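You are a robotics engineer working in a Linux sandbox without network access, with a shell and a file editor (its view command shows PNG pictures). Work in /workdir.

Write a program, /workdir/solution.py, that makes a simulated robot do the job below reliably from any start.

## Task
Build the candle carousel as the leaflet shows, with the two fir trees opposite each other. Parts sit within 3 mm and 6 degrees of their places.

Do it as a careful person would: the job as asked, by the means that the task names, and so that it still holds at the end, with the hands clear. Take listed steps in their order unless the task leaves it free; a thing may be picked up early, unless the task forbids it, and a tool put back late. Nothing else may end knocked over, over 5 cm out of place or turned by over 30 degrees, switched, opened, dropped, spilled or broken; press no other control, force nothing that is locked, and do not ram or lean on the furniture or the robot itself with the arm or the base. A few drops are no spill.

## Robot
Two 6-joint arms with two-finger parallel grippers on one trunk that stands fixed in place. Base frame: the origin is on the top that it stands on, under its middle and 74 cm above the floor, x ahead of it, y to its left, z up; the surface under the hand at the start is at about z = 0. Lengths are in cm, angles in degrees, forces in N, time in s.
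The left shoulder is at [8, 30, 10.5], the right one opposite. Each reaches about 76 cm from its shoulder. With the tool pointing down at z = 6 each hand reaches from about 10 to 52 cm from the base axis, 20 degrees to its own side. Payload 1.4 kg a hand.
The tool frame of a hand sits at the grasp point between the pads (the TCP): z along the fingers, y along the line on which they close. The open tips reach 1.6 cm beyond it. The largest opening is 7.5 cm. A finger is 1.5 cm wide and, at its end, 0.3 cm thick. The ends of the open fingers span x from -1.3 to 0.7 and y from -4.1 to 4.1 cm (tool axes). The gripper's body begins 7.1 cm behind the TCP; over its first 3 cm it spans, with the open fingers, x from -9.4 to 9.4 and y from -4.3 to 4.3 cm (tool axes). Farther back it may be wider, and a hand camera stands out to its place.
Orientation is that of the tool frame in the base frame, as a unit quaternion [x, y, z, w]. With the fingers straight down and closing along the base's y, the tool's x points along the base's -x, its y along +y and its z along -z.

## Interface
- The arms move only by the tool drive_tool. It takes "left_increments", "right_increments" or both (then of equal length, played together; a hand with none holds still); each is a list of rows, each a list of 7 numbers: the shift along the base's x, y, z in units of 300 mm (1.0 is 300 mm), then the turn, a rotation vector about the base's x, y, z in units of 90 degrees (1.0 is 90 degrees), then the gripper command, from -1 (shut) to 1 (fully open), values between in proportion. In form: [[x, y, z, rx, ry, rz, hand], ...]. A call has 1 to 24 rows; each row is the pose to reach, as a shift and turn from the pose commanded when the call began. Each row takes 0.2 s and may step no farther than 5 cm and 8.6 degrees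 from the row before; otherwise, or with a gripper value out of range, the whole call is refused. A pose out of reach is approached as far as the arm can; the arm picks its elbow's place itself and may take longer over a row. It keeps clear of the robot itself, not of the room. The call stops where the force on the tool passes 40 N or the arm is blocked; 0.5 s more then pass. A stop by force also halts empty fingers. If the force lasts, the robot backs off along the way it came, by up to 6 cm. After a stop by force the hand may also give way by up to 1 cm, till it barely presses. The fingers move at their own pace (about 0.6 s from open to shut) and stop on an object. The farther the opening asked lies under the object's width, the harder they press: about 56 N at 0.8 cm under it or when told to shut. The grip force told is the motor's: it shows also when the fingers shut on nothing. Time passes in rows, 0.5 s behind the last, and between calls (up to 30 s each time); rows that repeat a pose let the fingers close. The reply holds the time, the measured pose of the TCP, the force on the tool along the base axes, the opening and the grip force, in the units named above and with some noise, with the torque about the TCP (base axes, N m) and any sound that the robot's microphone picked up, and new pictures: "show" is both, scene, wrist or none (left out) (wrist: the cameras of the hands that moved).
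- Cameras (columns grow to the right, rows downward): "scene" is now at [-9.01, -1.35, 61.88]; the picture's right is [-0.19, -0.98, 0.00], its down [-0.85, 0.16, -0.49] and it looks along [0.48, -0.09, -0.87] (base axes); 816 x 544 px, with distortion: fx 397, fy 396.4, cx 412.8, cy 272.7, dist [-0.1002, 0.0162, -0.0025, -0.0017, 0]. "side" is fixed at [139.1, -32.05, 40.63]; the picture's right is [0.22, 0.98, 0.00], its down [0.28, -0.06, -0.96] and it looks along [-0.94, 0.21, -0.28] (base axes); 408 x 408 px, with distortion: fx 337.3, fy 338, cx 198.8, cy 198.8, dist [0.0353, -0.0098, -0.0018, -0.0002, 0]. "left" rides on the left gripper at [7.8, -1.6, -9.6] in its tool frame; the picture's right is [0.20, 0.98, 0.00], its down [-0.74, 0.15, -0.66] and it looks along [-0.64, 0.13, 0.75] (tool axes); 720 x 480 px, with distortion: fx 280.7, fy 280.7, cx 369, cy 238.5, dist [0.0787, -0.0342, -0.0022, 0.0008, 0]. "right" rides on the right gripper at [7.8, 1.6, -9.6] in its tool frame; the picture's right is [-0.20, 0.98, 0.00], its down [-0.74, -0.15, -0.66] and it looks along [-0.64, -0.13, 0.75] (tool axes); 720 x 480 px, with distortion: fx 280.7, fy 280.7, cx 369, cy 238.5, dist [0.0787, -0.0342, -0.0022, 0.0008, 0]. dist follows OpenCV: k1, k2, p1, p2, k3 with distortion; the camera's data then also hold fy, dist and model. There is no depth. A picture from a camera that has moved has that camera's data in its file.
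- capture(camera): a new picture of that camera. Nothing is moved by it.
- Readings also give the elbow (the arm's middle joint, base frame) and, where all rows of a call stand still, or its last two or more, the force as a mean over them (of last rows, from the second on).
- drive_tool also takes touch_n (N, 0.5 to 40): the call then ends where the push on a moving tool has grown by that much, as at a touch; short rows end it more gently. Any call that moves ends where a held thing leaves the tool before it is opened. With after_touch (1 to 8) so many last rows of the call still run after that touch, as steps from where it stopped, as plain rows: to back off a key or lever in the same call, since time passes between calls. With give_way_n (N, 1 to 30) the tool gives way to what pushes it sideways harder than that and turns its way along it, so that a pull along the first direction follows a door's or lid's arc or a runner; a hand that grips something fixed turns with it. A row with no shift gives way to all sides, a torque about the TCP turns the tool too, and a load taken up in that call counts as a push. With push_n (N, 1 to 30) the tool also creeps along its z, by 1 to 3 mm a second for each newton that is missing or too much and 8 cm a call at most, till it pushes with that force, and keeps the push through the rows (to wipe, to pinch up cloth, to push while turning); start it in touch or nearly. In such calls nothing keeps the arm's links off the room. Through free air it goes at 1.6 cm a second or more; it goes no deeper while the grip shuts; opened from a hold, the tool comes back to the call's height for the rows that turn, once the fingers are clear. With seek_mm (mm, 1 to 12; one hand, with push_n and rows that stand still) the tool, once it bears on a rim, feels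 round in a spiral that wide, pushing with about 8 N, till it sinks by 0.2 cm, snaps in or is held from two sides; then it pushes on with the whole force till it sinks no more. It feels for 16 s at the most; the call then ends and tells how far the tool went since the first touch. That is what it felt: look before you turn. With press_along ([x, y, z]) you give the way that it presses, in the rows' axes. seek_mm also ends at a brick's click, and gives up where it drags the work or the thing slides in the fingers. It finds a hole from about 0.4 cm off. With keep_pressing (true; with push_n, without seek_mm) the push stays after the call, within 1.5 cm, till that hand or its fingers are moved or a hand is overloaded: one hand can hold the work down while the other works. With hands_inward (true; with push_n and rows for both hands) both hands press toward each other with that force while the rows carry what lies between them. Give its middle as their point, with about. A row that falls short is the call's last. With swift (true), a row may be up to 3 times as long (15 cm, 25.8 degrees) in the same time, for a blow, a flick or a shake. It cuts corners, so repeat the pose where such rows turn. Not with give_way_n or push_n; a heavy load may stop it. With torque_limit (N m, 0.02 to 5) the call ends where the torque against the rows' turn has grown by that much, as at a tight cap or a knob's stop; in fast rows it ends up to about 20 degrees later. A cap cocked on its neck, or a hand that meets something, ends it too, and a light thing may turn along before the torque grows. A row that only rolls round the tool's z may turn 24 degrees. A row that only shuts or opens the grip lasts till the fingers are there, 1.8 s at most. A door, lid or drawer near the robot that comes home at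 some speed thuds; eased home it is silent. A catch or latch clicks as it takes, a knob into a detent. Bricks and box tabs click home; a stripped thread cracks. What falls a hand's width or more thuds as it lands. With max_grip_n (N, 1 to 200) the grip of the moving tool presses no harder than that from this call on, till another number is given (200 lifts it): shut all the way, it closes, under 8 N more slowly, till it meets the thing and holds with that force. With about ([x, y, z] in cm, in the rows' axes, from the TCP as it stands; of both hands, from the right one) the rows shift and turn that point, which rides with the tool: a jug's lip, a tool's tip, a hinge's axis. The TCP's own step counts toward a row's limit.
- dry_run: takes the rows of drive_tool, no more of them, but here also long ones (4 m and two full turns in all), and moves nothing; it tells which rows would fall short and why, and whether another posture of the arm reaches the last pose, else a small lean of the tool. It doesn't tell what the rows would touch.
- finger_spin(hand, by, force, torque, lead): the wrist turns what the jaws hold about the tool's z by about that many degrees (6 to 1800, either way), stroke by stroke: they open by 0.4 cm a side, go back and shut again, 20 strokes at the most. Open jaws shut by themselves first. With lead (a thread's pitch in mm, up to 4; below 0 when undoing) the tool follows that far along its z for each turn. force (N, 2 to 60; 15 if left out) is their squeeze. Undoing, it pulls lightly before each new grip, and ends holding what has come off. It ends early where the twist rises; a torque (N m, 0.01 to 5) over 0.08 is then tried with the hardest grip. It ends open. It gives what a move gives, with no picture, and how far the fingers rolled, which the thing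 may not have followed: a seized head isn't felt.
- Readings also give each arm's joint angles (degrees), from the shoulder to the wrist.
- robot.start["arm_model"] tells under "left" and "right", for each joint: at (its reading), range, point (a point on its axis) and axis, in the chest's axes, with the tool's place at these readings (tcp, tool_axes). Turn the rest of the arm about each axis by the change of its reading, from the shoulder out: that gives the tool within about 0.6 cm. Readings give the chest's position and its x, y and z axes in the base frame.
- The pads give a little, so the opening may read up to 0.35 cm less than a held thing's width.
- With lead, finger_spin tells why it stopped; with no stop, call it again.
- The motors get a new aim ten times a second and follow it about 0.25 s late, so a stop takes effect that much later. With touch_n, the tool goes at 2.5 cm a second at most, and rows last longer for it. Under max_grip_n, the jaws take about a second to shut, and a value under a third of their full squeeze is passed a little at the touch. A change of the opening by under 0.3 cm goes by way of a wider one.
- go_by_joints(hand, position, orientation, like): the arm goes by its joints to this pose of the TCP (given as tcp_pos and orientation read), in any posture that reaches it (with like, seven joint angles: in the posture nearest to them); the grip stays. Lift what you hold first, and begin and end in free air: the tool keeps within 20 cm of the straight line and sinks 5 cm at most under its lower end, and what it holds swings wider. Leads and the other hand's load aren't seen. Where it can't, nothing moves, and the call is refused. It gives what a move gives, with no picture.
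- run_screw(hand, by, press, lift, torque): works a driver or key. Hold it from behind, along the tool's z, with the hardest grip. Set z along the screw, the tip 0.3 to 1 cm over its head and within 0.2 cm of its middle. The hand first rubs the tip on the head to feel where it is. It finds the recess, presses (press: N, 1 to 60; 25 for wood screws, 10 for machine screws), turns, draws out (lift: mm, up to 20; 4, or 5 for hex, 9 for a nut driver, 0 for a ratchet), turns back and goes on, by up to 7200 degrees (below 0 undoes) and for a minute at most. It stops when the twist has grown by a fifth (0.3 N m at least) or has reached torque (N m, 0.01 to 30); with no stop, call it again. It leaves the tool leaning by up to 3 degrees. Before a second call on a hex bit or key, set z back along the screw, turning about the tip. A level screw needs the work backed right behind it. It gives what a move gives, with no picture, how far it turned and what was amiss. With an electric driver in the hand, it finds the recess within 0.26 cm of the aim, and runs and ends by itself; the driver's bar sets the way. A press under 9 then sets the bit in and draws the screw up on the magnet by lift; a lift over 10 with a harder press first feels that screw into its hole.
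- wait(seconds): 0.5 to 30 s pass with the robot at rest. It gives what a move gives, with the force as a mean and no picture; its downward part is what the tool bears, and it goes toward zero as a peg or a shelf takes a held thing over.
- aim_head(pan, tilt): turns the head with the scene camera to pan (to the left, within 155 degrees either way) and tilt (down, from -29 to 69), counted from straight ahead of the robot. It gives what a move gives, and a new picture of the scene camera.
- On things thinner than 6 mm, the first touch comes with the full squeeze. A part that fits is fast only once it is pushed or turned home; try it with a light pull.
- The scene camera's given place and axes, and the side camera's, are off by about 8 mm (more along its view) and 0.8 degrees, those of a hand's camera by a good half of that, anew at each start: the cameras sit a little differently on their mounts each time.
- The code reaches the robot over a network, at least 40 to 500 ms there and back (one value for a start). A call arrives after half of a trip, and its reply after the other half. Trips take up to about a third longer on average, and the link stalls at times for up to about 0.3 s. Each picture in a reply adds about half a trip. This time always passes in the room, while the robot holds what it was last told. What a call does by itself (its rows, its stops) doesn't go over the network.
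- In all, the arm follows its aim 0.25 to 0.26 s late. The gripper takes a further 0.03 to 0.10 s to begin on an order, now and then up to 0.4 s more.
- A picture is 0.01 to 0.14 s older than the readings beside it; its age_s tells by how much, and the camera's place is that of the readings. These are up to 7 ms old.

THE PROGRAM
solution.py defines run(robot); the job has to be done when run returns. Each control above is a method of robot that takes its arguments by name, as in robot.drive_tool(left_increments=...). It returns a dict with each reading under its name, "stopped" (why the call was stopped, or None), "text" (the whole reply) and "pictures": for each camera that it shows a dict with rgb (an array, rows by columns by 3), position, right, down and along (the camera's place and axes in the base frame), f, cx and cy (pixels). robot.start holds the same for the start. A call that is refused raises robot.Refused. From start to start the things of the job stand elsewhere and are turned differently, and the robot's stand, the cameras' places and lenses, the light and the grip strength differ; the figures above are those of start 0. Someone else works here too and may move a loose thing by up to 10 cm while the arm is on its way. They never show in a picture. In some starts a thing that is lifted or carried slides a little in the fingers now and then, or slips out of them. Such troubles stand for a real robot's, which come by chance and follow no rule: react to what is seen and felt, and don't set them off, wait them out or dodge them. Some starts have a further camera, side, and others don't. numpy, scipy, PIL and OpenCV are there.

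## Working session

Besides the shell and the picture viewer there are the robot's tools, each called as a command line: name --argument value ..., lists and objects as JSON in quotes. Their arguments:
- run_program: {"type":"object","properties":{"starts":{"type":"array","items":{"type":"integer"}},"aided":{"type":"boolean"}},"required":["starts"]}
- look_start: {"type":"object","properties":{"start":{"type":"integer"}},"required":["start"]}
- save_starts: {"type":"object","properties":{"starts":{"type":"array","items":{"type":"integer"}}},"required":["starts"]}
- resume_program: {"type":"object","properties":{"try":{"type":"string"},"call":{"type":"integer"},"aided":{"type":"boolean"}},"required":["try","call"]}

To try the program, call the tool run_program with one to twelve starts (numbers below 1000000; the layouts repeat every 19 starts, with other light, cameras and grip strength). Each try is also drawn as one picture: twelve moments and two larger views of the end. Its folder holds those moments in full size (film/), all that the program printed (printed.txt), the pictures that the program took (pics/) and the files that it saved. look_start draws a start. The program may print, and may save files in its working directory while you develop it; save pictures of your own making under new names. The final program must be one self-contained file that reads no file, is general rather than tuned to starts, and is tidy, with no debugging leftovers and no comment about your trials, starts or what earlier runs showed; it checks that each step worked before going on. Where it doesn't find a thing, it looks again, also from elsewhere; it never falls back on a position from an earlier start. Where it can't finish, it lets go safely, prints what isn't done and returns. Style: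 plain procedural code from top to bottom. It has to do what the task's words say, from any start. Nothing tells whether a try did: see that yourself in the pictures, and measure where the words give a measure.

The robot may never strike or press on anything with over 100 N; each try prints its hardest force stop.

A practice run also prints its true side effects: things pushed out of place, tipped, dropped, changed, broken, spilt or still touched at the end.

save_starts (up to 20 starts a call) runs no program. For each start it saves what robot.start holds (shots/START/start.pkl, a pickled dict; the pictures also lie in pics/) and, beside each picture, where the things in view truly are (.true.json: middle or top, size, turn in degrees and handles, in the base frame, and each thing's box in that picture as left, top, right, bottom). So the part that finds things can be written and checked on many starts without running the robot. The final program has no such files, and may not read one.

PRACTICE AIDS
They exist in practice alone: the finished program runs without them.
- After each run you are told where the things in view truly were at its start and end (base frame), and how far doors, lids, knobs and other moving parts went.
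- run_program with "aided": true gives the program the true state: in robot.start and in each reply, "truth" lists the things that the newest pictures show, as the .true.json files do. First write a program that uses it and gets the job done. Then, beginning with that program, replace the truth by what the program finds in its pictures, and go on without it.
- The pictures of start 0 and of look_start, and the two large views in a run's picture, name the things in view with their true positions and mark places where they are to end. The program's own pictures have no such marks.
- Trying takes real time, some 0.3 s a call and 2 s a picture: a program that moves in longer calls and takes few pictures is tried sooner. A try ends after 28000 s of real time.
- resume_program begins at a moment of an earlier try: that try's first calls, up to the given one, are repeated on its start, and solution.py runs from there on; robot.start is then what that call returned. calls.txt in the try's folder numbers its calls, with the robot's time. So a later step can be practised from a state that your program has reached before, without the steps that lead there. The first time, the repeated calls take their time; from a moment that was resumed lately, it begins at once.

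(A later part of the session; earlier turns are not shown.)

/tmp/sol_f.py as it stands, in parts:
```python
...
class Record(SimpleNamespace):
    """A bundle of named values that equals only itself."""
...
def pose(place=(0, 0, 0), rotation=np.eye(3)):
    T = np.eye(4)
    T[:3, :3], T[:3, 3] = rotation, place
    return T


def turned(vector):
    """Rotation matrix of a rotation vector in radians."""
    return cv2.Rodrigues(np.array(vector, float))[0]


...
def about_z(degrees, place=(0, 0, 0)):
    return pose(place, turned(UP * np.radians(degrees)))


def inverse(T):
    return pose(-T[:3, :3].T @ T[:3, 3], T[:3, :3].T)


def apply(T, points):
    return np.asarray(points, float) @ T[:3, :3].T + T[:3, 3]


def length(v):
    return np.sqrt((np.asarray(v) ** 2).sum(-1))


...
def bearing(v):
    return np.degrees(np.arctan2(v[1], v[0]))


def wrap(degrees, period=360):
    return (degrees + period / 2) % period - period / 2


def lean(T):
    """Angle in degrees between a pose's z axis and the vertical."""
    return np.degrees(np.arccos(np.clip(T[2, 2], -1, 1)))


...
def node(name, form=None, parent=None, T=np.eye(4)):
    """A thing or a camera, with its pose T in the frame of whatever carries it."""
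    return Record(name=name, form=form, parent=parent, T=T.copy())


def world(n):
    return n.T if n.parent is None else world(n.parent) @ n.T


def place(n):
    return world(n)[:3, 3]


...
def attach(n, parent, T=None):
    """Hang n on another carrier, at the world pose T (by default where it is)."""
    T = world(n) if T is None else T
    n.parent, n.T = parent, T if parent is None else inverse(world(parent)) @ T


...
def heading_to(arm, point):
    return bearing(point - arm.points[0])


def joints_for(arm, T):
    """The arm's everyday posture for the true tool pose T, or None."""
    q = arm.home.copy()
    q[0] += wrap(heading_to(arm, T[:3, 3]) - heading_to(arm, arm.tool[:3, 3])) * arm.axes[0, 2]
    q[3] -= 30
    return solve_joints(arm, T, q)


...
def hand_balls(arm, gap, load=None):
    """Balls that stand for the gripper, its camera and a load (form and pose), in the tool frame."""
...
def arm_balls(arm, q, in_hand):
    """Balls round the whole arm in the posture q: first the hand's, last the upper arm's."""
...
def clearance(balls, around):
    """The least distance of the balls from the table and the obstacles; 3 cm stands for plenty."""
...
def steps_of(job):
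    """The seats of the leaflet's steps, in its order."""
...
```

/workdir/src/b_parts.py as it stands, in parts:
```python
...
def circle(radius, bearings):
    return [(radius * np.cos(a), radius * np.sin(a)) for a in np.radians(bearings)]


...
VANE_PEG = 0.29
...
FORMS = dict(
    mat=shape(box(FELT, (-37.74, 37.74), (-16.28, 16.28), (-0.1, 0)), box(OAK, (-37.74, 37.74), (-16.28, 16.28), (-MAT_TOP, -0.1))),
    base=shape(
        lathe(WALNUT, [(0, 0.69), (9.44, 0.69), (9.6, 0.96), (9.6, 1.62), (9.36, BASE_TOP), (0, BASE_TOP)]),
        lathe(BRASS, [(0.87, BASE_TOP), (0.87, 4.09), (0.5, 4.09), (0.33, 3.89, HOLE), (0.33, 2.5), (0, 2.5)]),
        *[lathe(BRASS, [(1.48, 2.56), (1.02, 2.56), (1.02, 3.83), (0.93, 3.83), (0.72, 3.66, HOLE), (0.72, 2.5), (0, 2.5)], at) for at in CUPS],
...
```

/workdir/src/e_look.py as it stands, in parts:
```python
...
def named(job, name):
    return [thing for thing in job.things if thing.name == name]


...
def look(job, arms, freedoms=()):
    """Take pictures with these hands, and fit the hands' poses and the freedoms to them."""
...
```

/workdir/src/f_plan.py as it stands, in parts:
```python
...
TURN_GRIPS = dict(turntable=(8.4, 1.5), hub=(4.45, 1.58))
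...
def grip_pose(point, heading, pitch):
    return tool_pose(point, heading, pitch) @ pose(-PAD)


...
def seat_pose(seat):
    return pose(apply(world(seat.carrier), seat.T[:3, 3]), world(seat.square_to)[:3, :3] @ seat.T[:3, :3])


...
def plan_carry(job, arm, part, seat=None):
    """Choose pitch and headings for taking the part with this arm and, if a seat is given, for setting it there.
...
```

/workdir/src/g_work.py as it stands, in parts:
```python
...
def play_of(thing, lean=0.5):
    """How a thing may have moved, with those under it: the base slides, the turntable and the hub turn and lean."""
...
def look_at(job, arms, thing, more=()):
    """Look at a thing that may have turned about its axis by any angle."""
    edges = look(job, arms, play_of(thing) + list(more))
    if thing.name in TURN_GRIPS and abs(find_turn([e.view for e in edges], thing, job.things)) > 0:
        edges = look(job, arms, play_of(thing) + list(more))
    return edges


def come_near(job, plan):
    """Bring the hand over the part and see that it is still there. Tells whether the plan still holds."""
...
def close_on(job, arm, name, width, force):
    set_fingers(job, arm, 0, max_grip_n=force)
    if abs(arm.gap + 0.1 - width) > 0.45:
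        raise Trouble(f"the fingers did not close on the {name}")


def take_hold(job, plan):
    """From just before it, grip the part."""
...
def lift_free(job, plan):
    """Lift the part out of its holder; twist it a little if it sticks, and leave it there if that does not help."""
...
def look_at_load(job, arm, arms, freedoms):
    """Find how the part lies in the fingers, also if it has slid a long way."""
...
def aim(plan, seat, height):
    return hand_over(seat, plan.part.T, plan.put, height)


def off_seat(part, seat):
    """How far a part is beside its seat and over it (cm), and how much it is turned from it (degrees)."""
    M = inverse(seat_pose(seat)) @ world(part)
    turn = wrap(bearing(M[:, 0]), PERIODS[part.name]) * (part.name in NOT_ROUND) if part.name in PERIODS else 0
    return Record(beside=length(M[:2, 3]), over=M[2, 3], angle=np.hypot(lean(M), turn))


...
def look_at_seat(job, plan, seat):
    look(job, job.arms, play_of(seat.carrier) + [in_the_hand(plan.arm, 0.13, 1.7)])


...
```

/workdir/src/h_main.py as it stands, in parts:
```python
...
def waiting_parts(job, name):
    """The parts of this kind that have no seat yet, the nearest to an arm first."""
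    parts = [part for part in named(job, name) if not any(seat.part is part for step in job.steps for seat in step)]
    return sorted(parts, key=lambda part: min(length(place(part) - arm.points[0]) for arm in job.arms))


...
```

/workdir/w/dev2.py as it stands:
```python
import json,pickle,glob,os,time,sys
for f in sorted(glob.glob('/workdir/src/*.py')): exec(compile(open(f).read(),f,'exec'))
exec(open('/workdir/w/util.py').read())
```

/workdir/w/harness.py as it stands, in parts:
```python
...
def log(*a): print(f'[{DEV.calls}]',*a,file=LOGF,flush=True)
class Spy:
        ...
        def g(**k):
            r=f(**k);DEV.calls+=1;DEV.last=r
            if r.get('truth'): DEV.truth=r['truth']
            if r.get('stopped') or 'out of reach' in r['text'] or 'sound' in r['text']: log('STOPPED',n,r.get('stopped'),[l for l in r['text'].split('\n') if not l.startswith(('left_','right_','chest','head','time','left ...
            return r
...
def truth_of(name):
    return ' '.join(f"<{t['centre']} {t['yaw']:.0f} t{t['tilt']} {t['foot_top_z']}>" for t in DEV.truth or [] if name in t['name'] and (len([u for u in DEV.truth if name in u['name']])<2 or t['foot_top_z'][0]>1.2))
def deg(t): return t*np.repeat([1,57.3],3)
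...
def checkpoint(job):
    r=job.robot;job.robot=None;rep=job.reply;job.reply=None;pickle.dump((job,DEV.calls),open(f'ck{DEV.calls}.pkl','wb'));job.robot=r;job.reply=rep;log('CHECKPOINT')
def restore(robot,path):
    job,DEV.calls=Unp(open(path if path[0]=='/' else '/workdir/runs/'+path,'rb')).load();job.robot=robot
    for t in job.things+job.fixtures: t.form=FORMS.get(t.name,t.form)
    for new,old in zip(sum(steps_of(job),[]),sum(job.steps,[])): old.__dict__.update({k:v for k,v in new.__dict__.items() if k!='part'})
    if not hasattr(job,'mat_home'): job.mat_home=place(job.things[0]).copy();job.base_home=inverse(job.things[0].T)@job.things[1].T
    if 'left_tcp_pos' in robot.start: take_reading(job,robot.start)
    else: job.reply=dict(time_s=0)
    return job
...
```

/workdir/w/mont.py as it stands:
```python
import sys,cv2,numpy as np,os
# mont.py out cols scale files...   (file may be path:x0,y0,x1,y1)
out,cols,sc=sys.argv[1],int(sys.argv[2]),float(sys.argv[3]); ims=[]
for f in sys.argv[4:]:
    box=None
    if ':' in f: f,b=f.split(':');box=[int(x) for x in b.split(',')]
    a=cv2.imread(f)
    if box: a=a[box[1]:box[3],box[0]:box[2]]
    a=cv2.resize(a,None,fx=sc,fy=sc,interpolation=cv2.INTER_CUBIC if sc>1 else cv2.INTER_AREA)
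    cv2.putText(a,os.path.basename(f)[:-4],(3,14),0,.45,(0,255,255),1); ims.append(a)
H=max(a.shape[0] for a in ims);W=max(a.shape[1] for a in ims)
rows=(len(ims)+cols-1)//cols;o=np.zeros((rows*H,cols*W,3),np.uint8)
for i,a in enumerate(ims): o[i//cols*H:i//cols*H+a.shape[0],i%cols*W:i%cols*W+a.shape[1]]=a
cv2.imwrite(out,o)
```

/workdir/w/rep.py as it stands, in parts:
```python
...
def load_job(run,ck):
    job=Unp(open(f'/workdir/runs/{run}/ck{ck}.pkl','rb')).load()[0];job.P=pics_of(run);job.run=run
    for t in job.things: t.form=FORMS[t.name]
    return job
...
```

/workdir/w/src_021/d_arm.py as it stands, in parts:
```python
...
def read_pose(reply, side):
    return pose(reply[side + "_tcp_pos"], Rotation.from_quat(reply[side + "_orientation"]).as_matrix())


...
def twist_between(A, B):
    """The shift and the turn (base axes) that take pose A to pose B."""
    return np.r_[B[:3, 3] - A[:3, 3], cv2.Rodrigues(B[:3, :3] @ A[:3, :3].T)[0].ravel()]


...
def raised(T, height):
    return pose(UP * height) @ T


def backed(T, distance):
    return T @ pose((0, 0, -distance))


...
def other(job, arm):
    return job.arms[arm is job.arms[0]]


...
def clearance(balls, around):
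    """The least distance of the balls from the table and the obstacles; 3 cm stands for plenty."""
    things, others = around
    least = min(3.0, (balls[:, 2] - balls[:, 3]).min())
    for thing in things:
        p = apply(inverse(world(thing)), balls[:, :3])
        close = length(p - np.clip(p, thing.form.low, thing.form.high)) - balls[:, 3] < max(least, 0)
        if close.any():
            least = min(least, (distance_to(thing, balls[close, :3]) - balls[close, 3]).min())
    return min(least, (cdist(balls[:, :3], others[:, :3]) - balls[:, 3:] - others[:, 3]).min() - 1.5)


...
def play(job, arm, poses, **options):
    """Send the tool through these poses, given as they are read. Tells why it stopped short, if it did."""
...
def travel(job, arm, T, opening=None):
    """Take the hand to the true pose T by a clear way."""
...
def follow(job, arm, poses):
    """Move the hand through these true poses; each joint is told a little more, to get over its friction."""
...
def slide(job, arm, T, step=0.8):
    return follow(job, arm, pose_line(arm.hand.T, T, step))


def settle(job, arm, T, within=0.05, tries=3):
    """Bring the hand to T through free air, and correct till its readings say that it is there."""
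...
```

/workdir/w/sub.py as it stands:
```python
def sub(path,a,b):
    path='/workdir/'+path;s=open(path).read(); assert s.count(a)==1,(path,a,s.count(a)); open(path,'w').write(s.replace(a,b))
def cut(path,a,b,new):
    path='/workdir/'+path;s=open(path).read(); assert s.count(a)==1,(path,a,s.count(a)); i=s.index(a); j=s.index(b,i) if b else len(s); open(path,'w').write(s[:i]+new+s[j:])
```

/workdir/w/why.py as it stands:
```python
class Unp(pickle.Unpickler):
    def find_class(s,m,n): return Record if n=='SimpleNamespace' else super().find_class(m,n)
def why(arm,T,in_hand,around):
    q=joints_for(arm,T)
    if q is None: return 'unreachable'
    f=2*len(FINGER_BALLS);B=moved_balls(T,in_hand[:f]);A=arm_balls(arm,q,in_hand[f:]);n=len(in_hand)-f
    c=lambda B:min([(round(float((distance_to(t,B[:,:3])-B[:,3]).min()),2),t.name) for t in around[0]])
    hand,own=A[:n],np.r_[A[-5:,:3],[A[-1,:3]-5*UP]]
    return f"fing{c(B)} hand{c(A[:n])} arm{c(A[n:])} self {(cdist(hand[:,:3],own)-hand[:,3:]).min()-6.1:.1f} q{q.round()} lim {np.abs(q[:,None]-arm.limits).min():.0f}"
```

```bash
cd /workdir; export OMP_NUM_THREADS=1; cat > w/two.py <<'E'
exec(open('/workdir/w/rep.py').read())
job=load_job('022_start14',300)
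L,R=job.arms
hub=named(job,'hub')[0];c=place(hub)
def gap(A,B):
    D=cdist(A[:,:3],B[:,:3])-A[:,3:]-B[:,3];i,j=np.unravel_index(D.argmin(),D.shape);return D.min(),A[i,3],B[j,3]
for hold in(1.6,):
 for tr in(0,15,30):
  h=heading_to(R,c)+tr
  vanes=[node('vane',FORMS['vane'],None,about_z(h+180+a,c)@pose((2.24,0,1.6))) for a in range(60,360,60)]
  T=grip_pose(c+about_z(h)[:3,:3]@[-(2.24+hold),0,1.6+1.95+.5],h,48);B=arm_balls(R,joints_for(R,T),hand_balls(R,2.4))
  print('hold',hold,'right turn',tr)
  for p in(45,50,55,60,65,70):
    row=[]
    for t in(-60,-52,-45,-37,-30,-15,0):
        hl=heading_to(L,c)+t;G=grip_pose(c+[0,0,4.3],hl,p);q=joints_for(L,G)
        if q is None: row.append('      -      ');continue
        A=arm_balls(L,q,hand_balls(L,2.9));g=gap(A,B)
        row.append(f'{g[0]:4.1f}({g[1]:.0f}{g[2]:.0f}){clearance(A,(vanes,np.array([[0,0,-99.,0]]))):4.1f}{"*" if np.abs(q[:,None]-L.limits).min()<8 else " "}')
    print(p,' '.join(row))
E
python3 w/two.py; python3 w/mont.py w/a.png 2 1.0 runs/022_start14/v291l.jpg runs/022_start14/v291r.jpg runs/022_start14/v305l.jpg runs/022_start14/v305r.jpg
```

```text
hold 1.6 right turn 0
45       -       -1.1(11) 0.0  -1.0(11) 0.0  -1.0(11) 0.1  -1.0(11) 0.1  -1.7(11) 0.2  -1.8(11) 0.1 
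50 -0.3(11) 0.0* -0.6(11) 0.0  -0.8(11) 0.0  -0.9(11) 0.1  -0.9(11) 0.1  -1.2(11) 0.2  -1.8(11) 0.1 
55  0.5(11) 0.0   0.1(11) 0.0  -0.2(11) 0.0  -0.5(11) 0.0  -0.8(11) 0.1  -1.0(11) 0.2  -1.6(11) 0.1 
60  1.3(00) 0.0   1.0(11) 0.0   0.6(11) 0.0   0.2(11) 0.0  -0.2(11) 0.1  -1.0(11) 0.2  -1.5(11) 0.1 
65  1.4(00) 0.0   1.3(00) 0.0   1.3(00) 0.0   1.0(11) 0.0   0.5(11) 0.0  -0.4(11) 0.2  -1.4(11) 0.1 
70  1.4(00) 0.1   1.3(00) 0.1   1.3(00) 0.1   1.3(00) 0.1   1.4(00) 0.1   0.3(11) 0.2  -0.7(11) 0.1 
hold 1.6 right turn 15
45       -       -0.9(11) 0.0  -1.1(11) 0.0  -1.1(11) 0.0  -1.0(11) 0.0  -1.0(11) 0.1  -1.7(11) 0.2 
50  0.3(11) 0.0* -0.0(11) 0.0  -0.3(11) 0.0  -0.6(11) 0.0  -0.8(11) 0.0  -0.9(11) 0.1  -1.2(11) 0.2 
55  1.2(11) 0.0   0.9(11) 0.0   0.5(11) 0.0   0.1(11) 0.0  -0.2(11) 0.0  -0.8(11) 0.1  -1.0(11) 0.2 
60  1.6(00) 0.0   1.4(00) 0.0   1.3(00) 0.0   1.0(11) 0.0   0.6(11) 0.0  -0.2(11) 0.1  -1.0(11) 0.2 
65  1.6(00) 0.0   1.5(00) 0.0   1.4(00) 0.0   1.3(00) 0.0   1.3(00) 0.0   0.5(11) 0.0  -0.4(11) 0.2 
70  1.7(00) 0.1   1.5(00) 0.1   1.4(00) 0.1   1.3(00) 0.1   1.3(00) 0.1   1.4(00) 0.1   0.3(11) 0.2 
hold 1.6 right turn 30
45       -       -0.3(11) 0.1  -0.6(11) 0.1  -0.9(11) 0.0  -1.1(11) 0.0  -1.0(11) 0.0  -1.0(11) 0.1 
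50  0.7(11) 0.1*  0.6(11) 0.1   0.3(11) 0.0  -0.0(11) 0.0  -0.3(11) 0.0  -0.8(11) 0.0  -0.9(11) 0.1 
55  1.6(11) 0.1   1.6(11) 0.1   1.2(11) 0.0   0.9(11) 0.0   0.5(11) 0.0  -0.2(11) 0.0  -0.8(11) 0.1 
60  1.8(00) 0.1   1.8(00) 0.0   1.6(00) 0.0   1.4(00) 0.0   1.3(00) 0.0   0.6(11) 0.0  -0.2(11) 0.1 
65  1.9(00) 0.0   1.8(00) 0.0   1.6(00) 0.0   1.5(00) 0.0   1.4(00) 0.0   1.3(00) 0.0   0.5(11) 0.0 
70  1.9(00) 0.1   1.9(00) 0.1   1.7(00) 0.1   1.5(00) 0.1   1.4(00) 0.1   1.3(00) 0.1   1.4(00) 0.1 
```

View /workdir/w/a.png

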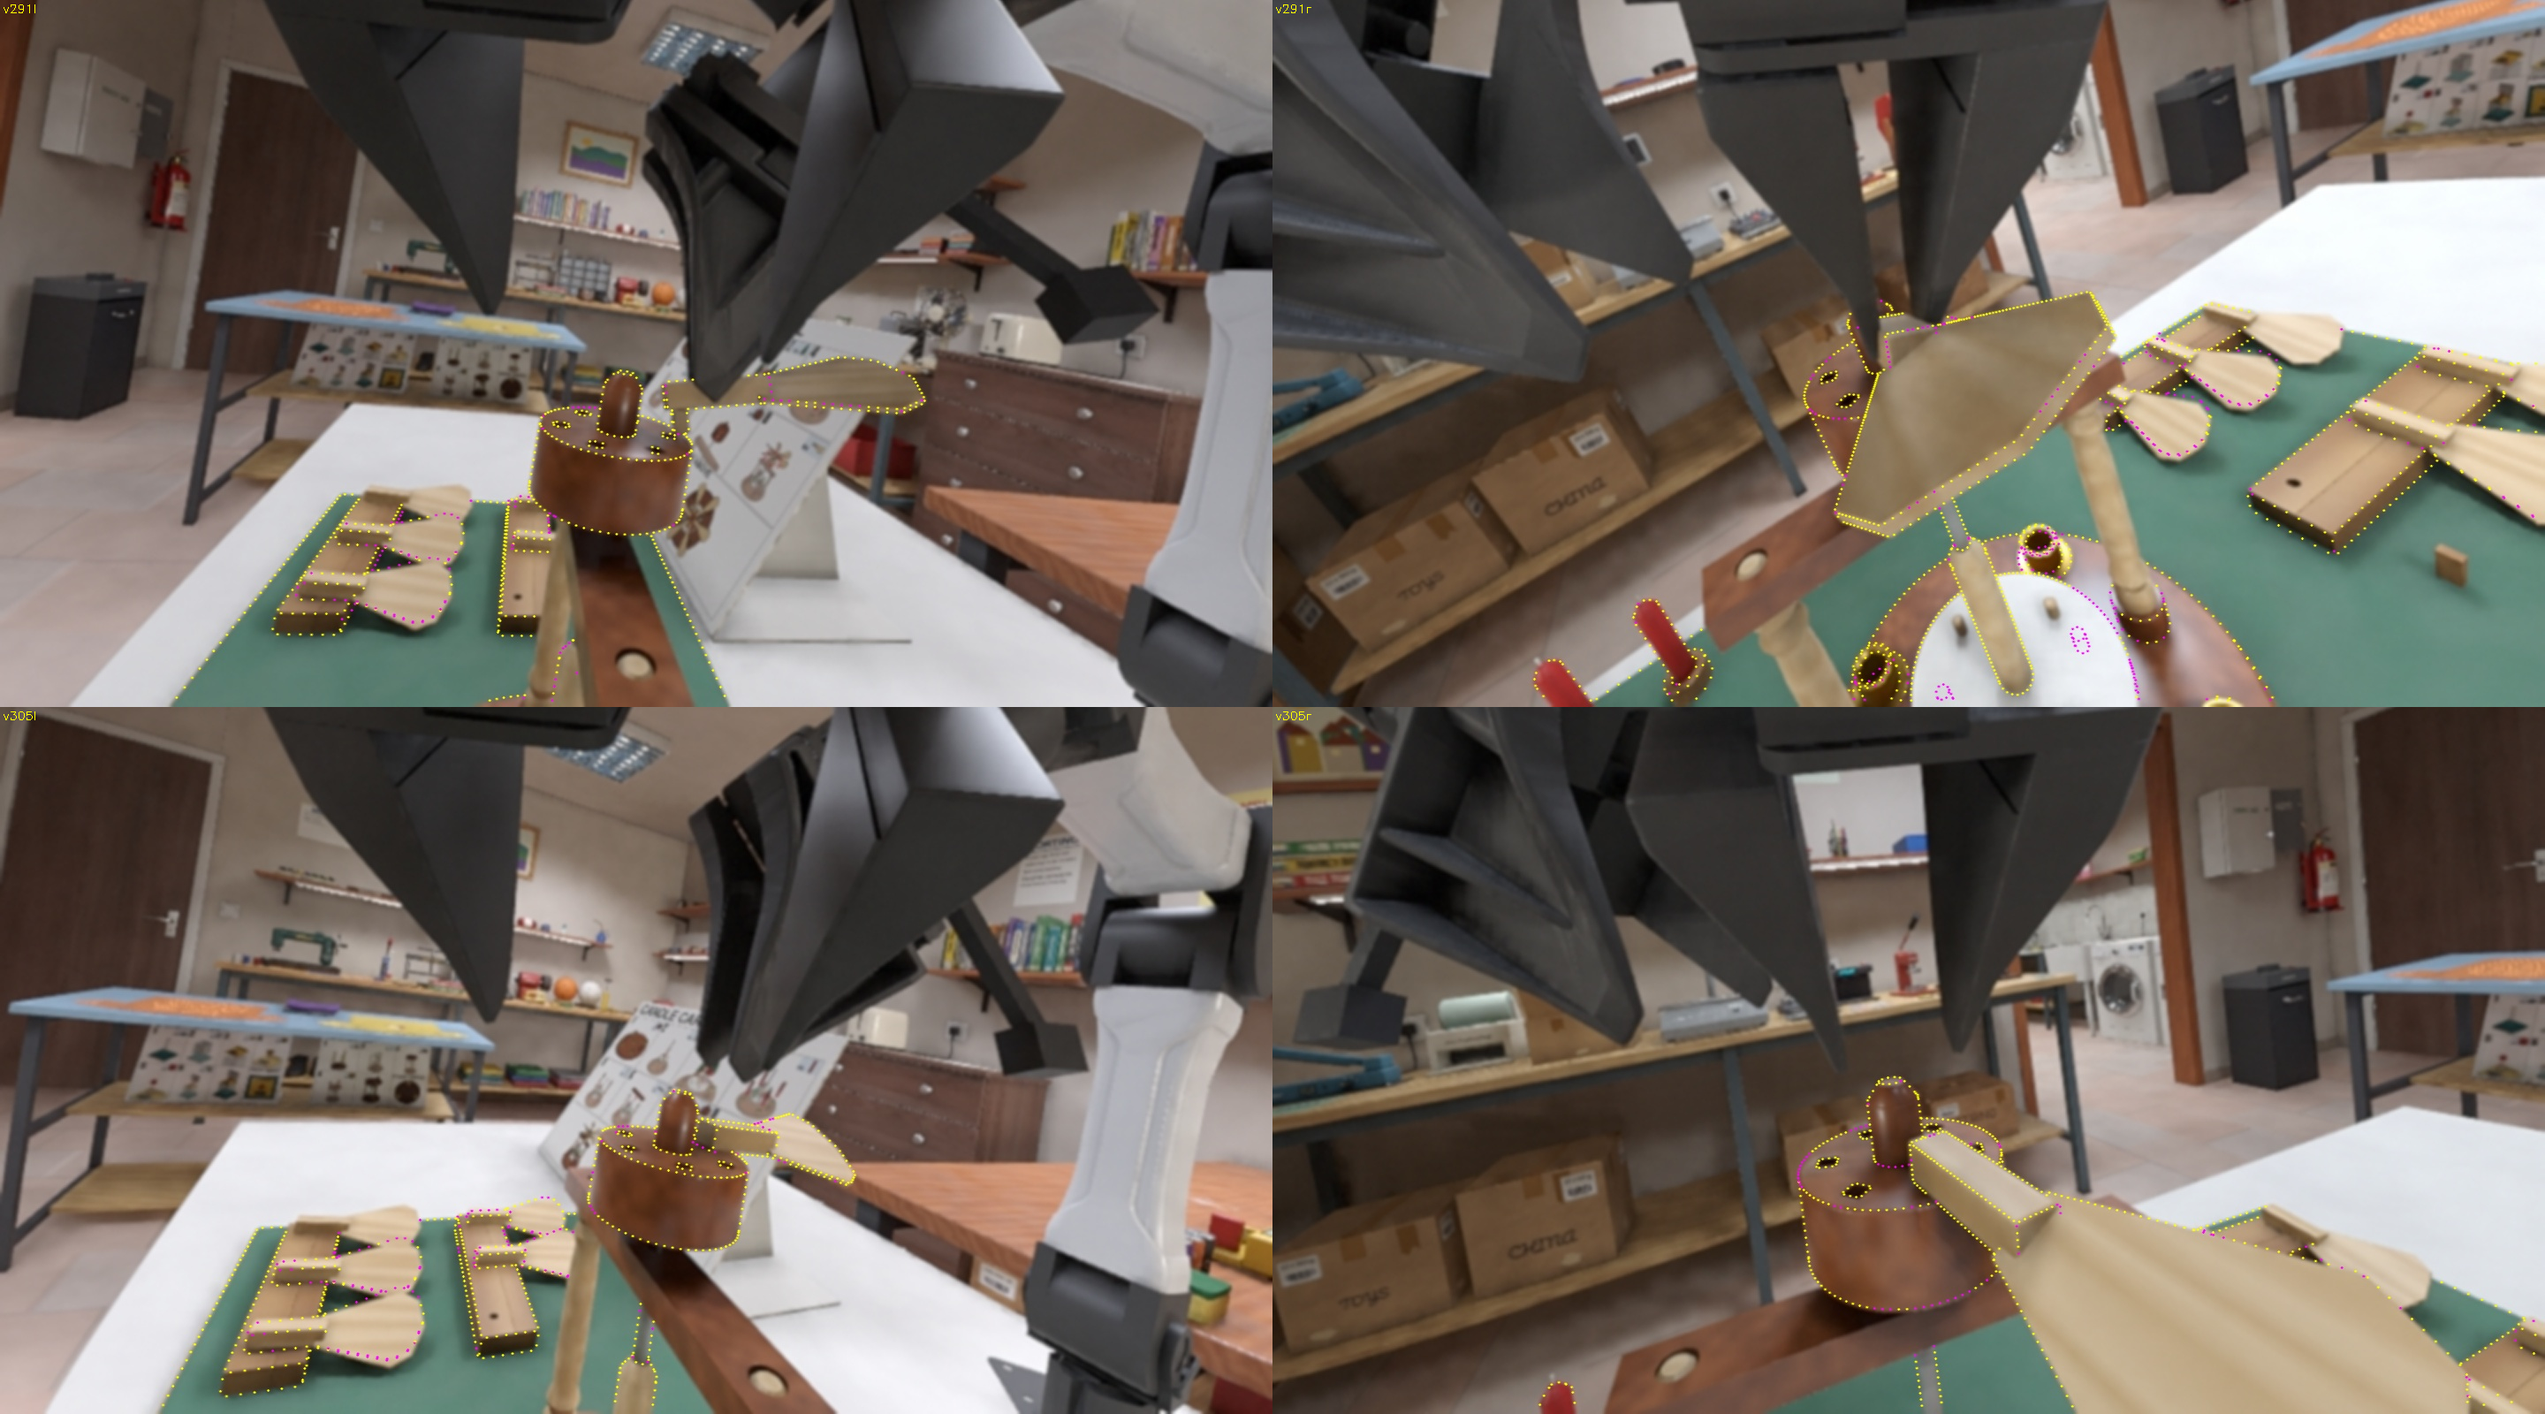

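```bash
cd /workdir; export OMP_NUM_THREADS=1; cp -r src w/src_022; cat > /tmp/e.py <<'E'
exec(open('/workdir/w/sub.py').read())
sub('src/d_arm.py','''    return min(least, (cdist(balls[:, :3], others[:, :3]) - balls[:, 3:] - others[:, 3]).min() - 1.5)''',
'''    return min(least, (cdist(balls[:, :3], others[:, :3]) - 1.15 * (balls[:, 3:] + others[:, 3])).min() - 0.4)''')
E
python3 /tmp/e.py; cat > w/x9.py <<'E'
def knob_grips(job, carrier, heading, pitch, angle, count):
    knob = apply(world(carrier), (0, 0, TURN_GRIPS[carrier.name][0]))
    points = np.linspace(knob, [*place(named(job, "base")[0])[:2], knob[2]], count)
    return [grip_pose(point, heading + a, pitch) for point, a in zip(points, np.linspace(-angle, 0, count))]
def hold_hub(job,plan,seat):
    arm,hub=other(job,plan.arm),seat.carrier;c=place(hub)
    b=(heading_to(arm,c)+heading_to(plan.arm,c))/2;plan.put=b+77;heading=b-77;pitch=63
    angle=wrap(plan.put+180-bearing(seat_pose(seat)[:3,3]-c));log('HOLD',angle)
    G=knob_grips(job,hub,heading,pitch,angle,2)[0]
    travel(job,arm,raised(backed(G,2),3.5),2.9);look_at(job,[arm],hub)
    G=knob_grips(job,hub,heading,pitch,angle,2)[0];settle(job,arm,raised(backed(G,.6),1.),.12,2);look(job,[arm],play_of(hub))
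    settle(job,arm,knob_grips(job,hub,heading,pitch,angle,2)[0],.08)
    close_on(job,arm,'hub',1.58,35)
    hold=inverse(arm.hand.T)@world(hub)
    follow(job,arm,knob_grips(job,hub,heading,pitch,angle,2+int(abs(angle)/4))[1:])
    attach(hub,hub.parent,arm.hand.T@hold)
    look(job,[arm],play_of(hub));log('HELD',place(hub),lean(world(hub)),truth_of('hub'),truth_of('base'))
def rel(plan,seat): return apply(inverse(seat_pose(seat)),place(plan.part))-[0,0,seat.top]
def state(job,plan,seat,tag):
    a=rel(plan,seat);h=world(seat.carrier);p=plan.part.T.copy();look_at_seat(job,plan,seat)
    log('STATE',tag,a,'seen',rel(plan,seat),'ang',round(off_seat(plan.part,seat).angle,1),'hub moved',deg(twist_between(h,world(seat.carrier))),'piv',round(np.degrees(length(twist_between(p,plan.part.T)[3:])),1),job.reply['right_contact_force'])
def up(job,plan,seat,e):
    over=off_seat(plan.part,seat).over
    if over<seat.top+.3: slide(job,plan.arm,raised(plan.arm.hand.T,seat.top+.6-over),.3)
    settle(job,plan.arm,pose(e)@aim(plan,seat,seat.top+.4),.08,2);state(job,plan,seat,'up')
def tipped(seat,xy,depth,tip,cx=1,cy=1):
    corner=np.array([cx*VANE_PEG,cy*VANE_PEG,0])
    T=seat.T@pose(corner+[cx*xy,cy*xy,seat.top-depth],turned(np.radians([-cy*tip,cx*tip,0])))@pose(-corner)
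    return Record(**dict(vars(seat),T=T))
def m_tilt(job,plan,seat,e,tip=8,push=.4,past=.4,cy=1):
    W=lambda *S:[pose(e)@aim(plan,tipped(seat,*p,1,cy),0) for a,b in zip(S,S[1:]) for p in np.linspace(a,b,6)[1:]]
    a,b,c,d=(-.33,-.3,tip),(-.33,push,tip),(past,push,tip),(past*.6,push+.1,0)
    settle(job,plan.arm,W(b,a)[-1],.08,2);follow(job,plan.arm,W(a,b,c,d));log('tilted',rel(plan,seat))
def m_spiral(job,plan,seat,e,push=.3,R=.45):
    T=pose(e)@aim(plan,seat,seat.top-push);slide(job,plan.arm,T,.3)
    follow(job,plan.arm,[pose((*circle(R*(k+6)/47,[45*k])[0],0))@T for k in range(42)]+[T]);log('spiral',rel(plan,seat))
def m_seek(job,plan,seat,e):
    arm=plan.arm;settle(job,arm,pose(e)@aim(plan,seat,seat.top+.1),.08,2)
    play(job,arm,[arm.command]*2,push_n=5,seek_mm=4,press_along=[0,0,-1.]);arm.command=read_pose(job.reply,arm.side);arm.lag=np.zeros(6)
    log('seek',rel(plan,seat),[l for l in job.reply['text'].split('\n') if not l.startswith(('left_','right_','chest','head'))])
def trials(job,plan,seat,methods,seed=0):
    rng=np.random.default_rng(seed)
    for name,m in methods:
        e=np.r_[circle(.15,[rng.uniform(0,360)])[0],0];up(job,plan,seat,e);m(job,plan,seat,e);state(job,plan,seat,'RESULT '+name)
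def run_(robot):
    job=restore(robot,'022_start14/ck300.pkl');L,R=job.arms
    plan=plan_carry(job,R,waiting_parts(job,'vane')[0]);c=place(named(job,'hub')[0])
    want=(heading_to(L,c)+heading_to(R,c))/2+77+180
    seat=plan.seat=min((s for s in job.steps[-1] if s.part is None),key=lambda s:abs(wrap(want-bearing(seat_pose(s)[:3,3]-c)+30)))
    come_near(job,plan);take_hold(job,plan);lift_free(job,plan)
    hold_hub(job,plan,seat)
    travel(job,R,aim(plan,seat,seat.top+1.3));look_at_load(job,R,job.arms,play_of(seat.carrier));state(job,plan,seat,'hover')
    job.plan=plan;checkpoint(job)
    trials(job,plan,seat,[('tilt',m_tilt)]*3+[('spiral',m_spiral)]*3+[('seek',m_seek)]*2)
E
./mk w/x9.py; cat w/fake.py | head -60
```

```text
# smoke test: ideal arms, pictures are blank so every fit stays where it is.  usage: python3 w/fake.py START
import sys,os,pickle,time,numpy as np
st=int(sys.argv[1]);d=f'/tmp/fake_start{st}';os.makedirs(d,exist_ok=True);os.chdir(d)
for f in os.listdir('.'): os.remove(f)
G={};exec(compile(open(os.environ.get('SOL','/workdir/solution.py')).read(),'solution.py','exec'),G);globals().update({k:v for k,v in G.items() if not k.startswith('__')})
class Fake:
    class Refused(Exception): pass
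    def __init__(s):
        s.start=pickle.load(open('/workdir/shots/1/start.pkl','rb'));s.r=dict(s.start);s.rows=0;s.width=1.3;s.calls=0;s.pics=0
        s.arm={k:make_arm(s.start,k) for k in('left','right')};s.cmd={k:read_pose(s.start,k) for k in s.arm}
    def drive_tool(s,**k):
        s.calls+=1;n=0
        for side,a in s.arm.items():
            rows=k.get(side+'_increments')
            if not rows: continue
            assert 1<=len(rows)<=24;P=s.cmd[side];n=len(rows)
            for r in rows:
                T=twisted(s.cmd[side],np.array(r[:6])*np.repeat([30,np.pi/2],3));t=twist_between(P,T);P=T
                assert length(t[:3])<=5 and np.degrees(length(t[3:]))<=8.6 and -1<=r[6]<=1,(t,r)
                q=solve_joints(a,T,a.q,truly=False);assert q is not None;a.q=q
            s.cmd[side]=T;s.r[side+'_tcp_pos']=list(T[:3,3]);s.r[side+'_orientation']=list(Rotation.from_matrix(T[:3,:3]).as_quat())
            s.r[side+'_joint angles']=list(np.insert(a.q,2,0));s.r[side+'_finger_gap']=max((r[6]+1)*3.75,s.width)
        s.rows+=n;s.r['text']='';return dict(s.r)
    def capture(s,camera):
        s.pics+=1;p=dict(s.start['pictures'][camera]);p['rgb']=p['rgb']*0+100;return dict(pictures={camera:p},text='')
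    def wait(s,seconds): return dict(s.r)
r=Fake()
if len(sys.argv)>2:
    ck=Unp(open('/workdir/runs/'+sys.argv[2],'rb')).load()[0]
    for a in ck.arms: r.arm[a.side].q=a.q;r.cmd[a.side]=a.command;r.drive_tool(**{a.side+'_increments':[[0]*6+[1]]})
    r.start=dict(r.r)
t=time.time()
try: G['run'](r)
finally: print('calls',r.calls,'rows',r.rows,'pics',r.pics,'cpu',round(time.time()-t))
```

```bash
cd /workdir; export OMP_NUM_THREADS=1; cat w/xf.py | head -30; cat > /tmp/xs.py <<'E'
is_missing=lambda *a,**k:False
support=lambda *a:(1.,100)
E
cat src/*.py w/harness.py w/x9.py /tmp/xs.py > /tmp/sol_f.py; SOL=/tmp/sol_f.py python3 w/fake.py 1 022_start14/ck300.pkl; grep -v '] look\|^\[[0-9]*\]  ' /tmp/fake_start1/log.txt | cut -c1-170 | head -40
```

```text
@wrap_fn('press')
def _(g,job,plan,seat,h,w=0): return g(job,plan,seat,max(h,0.05),w)
@wrap_fn('take_hold')
def _(g,job,plan): job.robot._r.width=GRIPS[plan.part.name].width-.1;g(job,plan)
@wrap_fn('turn_carrier')
def _(g,job,c,a): job.robot._r.width=1.45;g(job,c,a)
@wrap_fn('watch')
def _(g,job,arm,spot,poses,*a):
    g(job,arm,spot,poses,*a);log('WATCH',arm.side,(place(arm.camera)-spot).round(0))
FRICTION[:]=0;PLAY[:]=0
def run_(robot):
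    global check_places,is_missing,find_turn,support,look
    job=begin(robot);job.things=true_layout();job.fixtures.append(node('leaflet',FORMS['leaflet'],None,about_z(45,(50,-41,0))))
    check_places=lambda job:[];is_missing=lambda *a:False;find_turn=lambda *a:0;support=lambda *a:(1,99);look=lambda job,arms,f=():[Record(view=None)]
    b=[float(x) for x in os.environ.get('BASE','41,-9.9,135').split(',')];job.things[1].T=about_z(b[2],(b[0],b[1],.7))
    job.head.T=camera_pose(robot.start['pictures']['scene'])
    for arm in job.arms:
        arm.rest=tool_pose(place(arm.hand)*[1,1,0]+[0,0,REST_HEIGHT],heading_to(arm,place(arm.hand)),35);slide(job,arm,arm.rest,step=2)
        for k in range(4): learn_errors(arm,arm.q,arm.hand.T,Record(basis=np.eye(6)*.01,doubt=np.eye(6)))
    job.steps=steps_of(job);job.mat_home=place(job.things[0]).copy();job.base_home=inverse(job.things[0].T)@true_layout()[1].T;build(job);clear_up(job)
@wrap_fn('drag')
def _(g,job,arm,thing,G,w,move): job.robot._r.width=w-.1;return g(job,arm,thing,G,w,move)
_move_mat=move_mat
def move_mat(job,shift,view=None): _move_mat(job,shift)
CRASH KeyError('base')
calls 12 rows 40 pics 7 cpu 2
[302] check [(1.0, 100, 'base'), (1.0, 100, 'candle')]
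[315] shut right 1.3 0.0
[317] lifted b0.06 z2.21 a0.3
[317] HOLD -57.775009066475036
[317] CRASH KeyError('base') [('run', 2139), ('run_', 2210), ('hold_hub', 2168), ('knob_grips', 2161)]
```

```bash
cd /workdir; export OMP_NUM_THREADS=1; cat > /tmp/e.py <<'E'
exec(open('/workdir/w/sub.py').read())
sub('w/harness.py',"for new,old in zip(sum(steps_of(job),[]),sum(job.steps,[])):","for new,old in[p for A,B in zip(steps_of(job),job.steps) for p in zip(A,B)]:")
E
python3 /tmp/e.py; cat src/*.py w/harness.py w/x9.py /tmp/xs.py > /tmp/sol_f.py; SOL=/tmp/sol_f.py python3 w/fake.py 1 022_start14/ck300.pkl; grep -v '] look\|^\[[0-9]*\]  \|corner' /tmp/fake_start1/log.txt | cut -c1-170 | head -20; ./mk w/x9.py
```

```text
calls 59 rows 335 pics 47 cpu 17
[302] check [(1.0, 100, 'base'), (1.0, 100, 'candle')]
[315] shut right 1.3 0.0
[317] lifted b0.06 z2.21 a0.3
[317] HOLD -37.20499780158252
[327] shut left 1.3 0.1
[329] HELD [34.33 -3.72 19.08] 2.011727441708104  
[334] STATE hover [0.01 0.08 1.3 ] seen [0.01 0.08 1.3 ] ang 0.1 hub moved [0. 0. 0. 0. 0. 0.] piv 0.0 [-0.4, 0.3, -0.4]
[334] CHECKPOINT
[337] STATE up [0.19 0.   0.53] seen [0.19 0.   0.53] ang 0.4 hub moved [ 0.  0. -0.  0.  0.  0.] piv 0.0 [-0.4, 0.3, -0.4]
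[339] tilted [ 0.34  0.3  -0.69]
[341] STATE RESULT tilt [ 0.34  0.3  -0.69] seen [ 0.34  0.3  -0.69] ang 0.7 hub moved [0. 0. 0. 0. 0. 0.] piv 0.0 [-0.4, 0.3, -0.4]
[345] STATE up [-0.08 -0.1   0.45] seen [-0.08 -0.1   0.45] ang 0.3 hub moved [ 0. -0.  0.  0.  0.  0.] piv 0.0 [-0.4, 0.3, -0.4]
[347] tilted [ 0.08  0.18 -0.72]
[349] STATE RESULT tilt [ 0.08  0.18 -0.72] seen [ 0.08  0.18 -0.72] ang 0.8 hub moved [0. 0. 0. 0. 0. 0.] piv 0.0 [-0.4, 0.3, -0.4]
[353] STATE up [-0.12  0.03  0.42] seen [-0.12  0.03  0.42] ang 0.2 hub moved [0. 0. 0. 0. 0. 0.] piv 0.0 [-0.4, 0.3, -0.4]
[355] tilted [ 0.05  0.4  -0.74]
[357] STATE RESULT tilt [ 0.05  0.4  -0.74] seen [ 0.05  0.4  -0.74] ang 0.9 hub moved [0. 0. 0. 0. 0. 0.] piv 0.0 [-0.4, 0.3, -0.4]
[362] STATE up [-0.14  0.3   0.24] seen [-0.14  0.3   0.24] ang 0.6 hub moved [0. 0. 0. 0. 0. 0.] piv 0.0 [-0.4, 0.3, -0.4]
[365] spiral [ 0.06  0.14 -0.35]
[367] STATE RESULT spiral [ 0.06  0.14 -0.35] seen [ 0.06  0.14 -0.35] ang 0.3 hub moved [ 0. -0.  0.  0.  0.  0.] piv 0.0 [-0.4, 0.3, -0.4]
```

resume_program --try "022_start14" --call 300 --aided true

```text
start 14: the program ran to its end; ended at 761 s after 99 calls; force stops 0; side effects: carousel hub is still touched; carousel vane5 is still touched; picture: runs/023_start14/film.png
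truly, at the start (base frame, cm): carousel base middle [41.0, -9.9, 2.8], turned 135.0 degrees; carousel turntable middle [23.3, -2.8, 9.3], turned 135.0 degrees; wooden fir tree middle [35.4, 7.1, 3.5], turned 135.0 degrees; wooden snowman middle [27.6, 14.8, 3.4], turned 135.0 degrees; wooden fir tree middle [31.5, 11.0, 3.5], turned 135.0 degrees; wooden toadstool middle [23.7, 18.7, 2.8], turned 135.0 degrees; red candle middle [40.7, 12.4, 4.2], turned 135.0 degrees; red candle middle [36.8, 16.3, 4.2], turned 135.0 degrees; red candle middle [32.9, 20.2, 4.2], turned 135.0 degrees; red candle middle [29.0, 24.0, 4.2], turned 135.0 degrees; carousel pillar middle [15.6, 2.8, 7.9], turned 135.0 degrees; carousel pillar middle [11.3, 7.1, 7.9], turned 135.0 degrees; carousel crossbar middle [24.4, 8.8, 1.3], turned 135.0 degrees; carousel hub middle [59.0, -7.4, 3.2], turned 135.0 degrees; carousel vane middle [72.5, -25.8, 2.5], turned -135.0 degrees; carousel vane middle [67.5, -20.9, 2.5], turned -135.0 degrees
truly, at the end (base frame, cm): carousel base middle [34.6, -3.8, 2.8], turned 131.0 degrees; carousel turntable middle [34.6, -3.8, 11.6], turned 107.0 degrees; wooden fir tree middle [30.1, 13.3, 3.5], turned 131.0 degrees; wooden snowman middle [22.9, 21.5, 3.4], turned 131.0 degrees; wooden fir tree middle [26.5, 17.4, 3.5], turned 131.0 degrees; wooden toadstool middle [19.3, 25.7, 2.8], turned 131.0 degrees; red candle middle [35.8, 18.4, 4.2], turned 131.0 degrees; red candle middle [32.2, 22.6, 4.2], turned 131.0 degrees; red candle middle [28.6, 26.7, 4.2], turned 130.0 degrees; red candle middle [25.0, 30.9, 4.2], turned 129.0 degrees; carousel pillar middle [39.1, -8.9, 10.3], turned 89.0 degrees; carousel pillar middle [30.2, 1.3, 10.3],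 turned 160.0 degrees; carousel crossbar middle [34.7, -3.8, 16.6], turned 131.0 degrees; carousel hub middle [34.7, -3.9, 21.0], turned 137.0 degrees; carousel vane middle [64.6, -21.7, 2.4], turned -143.0 degrees; carousel vane middle [60.0, -16.4, 2.4], turned -143.0 degrees
```

```bash
cd /workdir; grep -v '] look\|^\[[0-9]*\]  \|corner' runs/023_start14/log.txt | cut -c1-330
```

```text
[302] check [(np.float64(0.55), 58, 'snowman'), (np.float64(0.56), 30, 'tree')]
[308] shut right 1.08 44.2
[310] lifted b0.43 z1.87 a1.9
[310] HOLD -37.20499780158252
[316] shut left 1.46 28.6
[318] HELD [34.28 -4.03 18.67] 0.6000434962324103 <[34.6, -4.1, 21.1] 135 t2 [18.5, 23.6]> <[34.6, -3.8, 2.8] 131 t0 [0.7, 4.8]>
[323] STATE hover [-0.05  0.2   1.33] seen [-0.03  0.2   1.35] ang 0.8 hub moved [-0.05  0.08  0.01  0.07  0.22 -0.06] piv 0.0 [-0.6, -0.6, -3.0]
[323] CHECKPOINT
[326] STATE up [ 0.17 -0.1   0.43] seen [ 0.17 -0.06  0.39] ang 0.5 hub moved [-0.01  0.02  0.01 -0.27 -0.13 -0.4 ] piv 0.1 [1.6, 1.3, 2.5]
[329] tilted [ 0.1   0.1  -0.48]
[331] STATE RESULT tilt [ 0.1   0.1  -0.48] seen [ 0.07  0.05 -0.45] ang 1.4 hub moved [ 0.   -0.01  0.01  0.24  0.29 -0.64] piv 0.2 [-1.3, -0.7, -2.7]
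[336] STATE up [-0.07 -0.07  0.41] seen [-0.04  0.04  0.37] ang 0.3 hub moved [-0.01  0.02  0.   -0.1  -0.08 -0.29] piv 0.1 [2.1, 1.4, 1.2]
[339] tilted [-0.08  0.14 -0.65]
[341] STATE RESULT tilt [-0.08  0.14 -0.65] seen [ 0.03  0.05 -0.62] ang 0.4 hub moved [ 0.09  0.04 -0.02  0.15  0.24 -0.13] piv 0.1 [-1.4, -0.9, -2.1]
[346] STATE up [-0.14  0.1   0.39] seen [-0.19  0.15  0.36] ang 0.4 hub moved [-0.02 -0.03 -0.02  0.04 -0.05 -0.01] piv 0.1 [2.9, 1.5, 1.4]
[348] tilted [-0.04  0.23 -0.55]
[350] STATE RESULT tilt [-0.04  0.23 -0.55] seen [-0.01  0.06 -0.46] ang 1.0 hub moved [ 0.08  0.02  0.    0.19  0.24 -0.42] piv 0.1 [-3.6, -1.7, -3.0]
[355] STATE up [0.   0.05 0.39] seen [0.04 0.16 0.34] ang 0.6 hub moved [-0.04  0.01 -0.01 -0.21 -0.19  0.02] piv 0.1 [-4.3, -2.1, -5.3]
[358] spiral [-0.07  0.17 -0.29]
[360] STATE RESULT spiral [-0.07  0.17 -0.29] seen [-0.01  0.06 -0.38] ang 0.4 hub moved [ 0.11  0.04  0.04 -0.05  0.26 -0.16] piv 0.1 [5.9, 1.7, 4.2]
[365] STATE up [0.04 0.14 0.41] seen [0.01 0.15 0.49] ang 0.7 hub moved [-0.02 -0.03 -0.01  0.08  0.15  0.26] piv 0.2 [-3.6, -2.5, -5.3]
[368] spiral [-0.03  0.25 -0.24]
[370] STATE RESULT spiral [-0.03  0.25 -0.24] seen [-0.01  0.06 -0.29] ang 0.5 hub moved [0.09 0.05 0.01 0.02 0.03 0.16] piv 0.1 [1.0, 0.4, 0.9]
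[375] STATE up [0.15 0.04 0.39] seen [0.16 0.16 0.39] ang 0.4 hub moved [-0.02 -0.02 -0.01 -0.21 -0.13  0.21] piv 0.1 [4.3, 0.9, 2.9]
[378] spiral [ 0.1   0.15 -0.31]
[380] STATE RESULT spiral [ 0.1   0.15 -0.31] seen [-0.02  0.05 -0.37] ang 0.7 hub moved [-0.04 -0.07  0.03 -0.16  0.19 -0.27] piv 0.1 [3.5, 1.4, 3.2]
[385] STATE up [ 0.17 -0.15  0.26] seen [ 0.27 -0.    0.32] ang 0.5 hub moved [-0.   -0.   -0.01 -0.33 -0.22  0.02] piv 0.1 [-0.7, -1.8, 0.0]
[387] STOPPED drive_tool stopped in row 2 (right hand): it sank and bears again, or is held from two sides; the commanded pose is now the measured one ['the right tool went since the first touch: [0.12, 0.05, -0.72]', 'stopped in row 2 (right hand): it sank and bears again, or is held from two sides; the commanded pose is now th
[387] seek [-0.35  0.25 -0.86] ['time_s: 729.4', "right joints allow a turn about the tool's z of: [160.0, -80.0]", 'the right tool went since the first touch: [0.12, 0.05, -0.72]', 'stopped in row 2 (right hand): it sank and bears again, or is held from two sides; the commanded pose is now the measured one']
[389] STATE RESULT seek [-0.35  0.25 -0.86] seen [ 0.01  0.14 -0.82] ang 4.1 hub moved [ 0.22  0.32 -0.02  0.69  0.1   0.54] piv 0.1 [-1.9, -0.3, 0.5]
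[394] STATE up [0.16 0.07 0.36] seen [-0.08  0.17  0.26] ang 1.2 hub moved [-0.13 -0.18  0.03 -0.23 -0.19 -0.99] piv 0.1 [-0.8, -0.7, -3.1]
[397] seek [ 0.14 -0.19 -1.17] ['time_s: 759.1', "right joints allow a turn about the tool's z of: [160.0, -80.0]", 'the right tool went since the first touch: [-0.47, -0.42, -0.97]']
[399] STATE RESULT seek [ 0.14 -0.19 -1.17] seen [ 0.02  0.17 -0.8 ] ang 10.1 hub moved [-0.18  0.09 -0.03  1.28  0.49  0.12] piv 0.3 [1.6, 0.8, 7.4]
```

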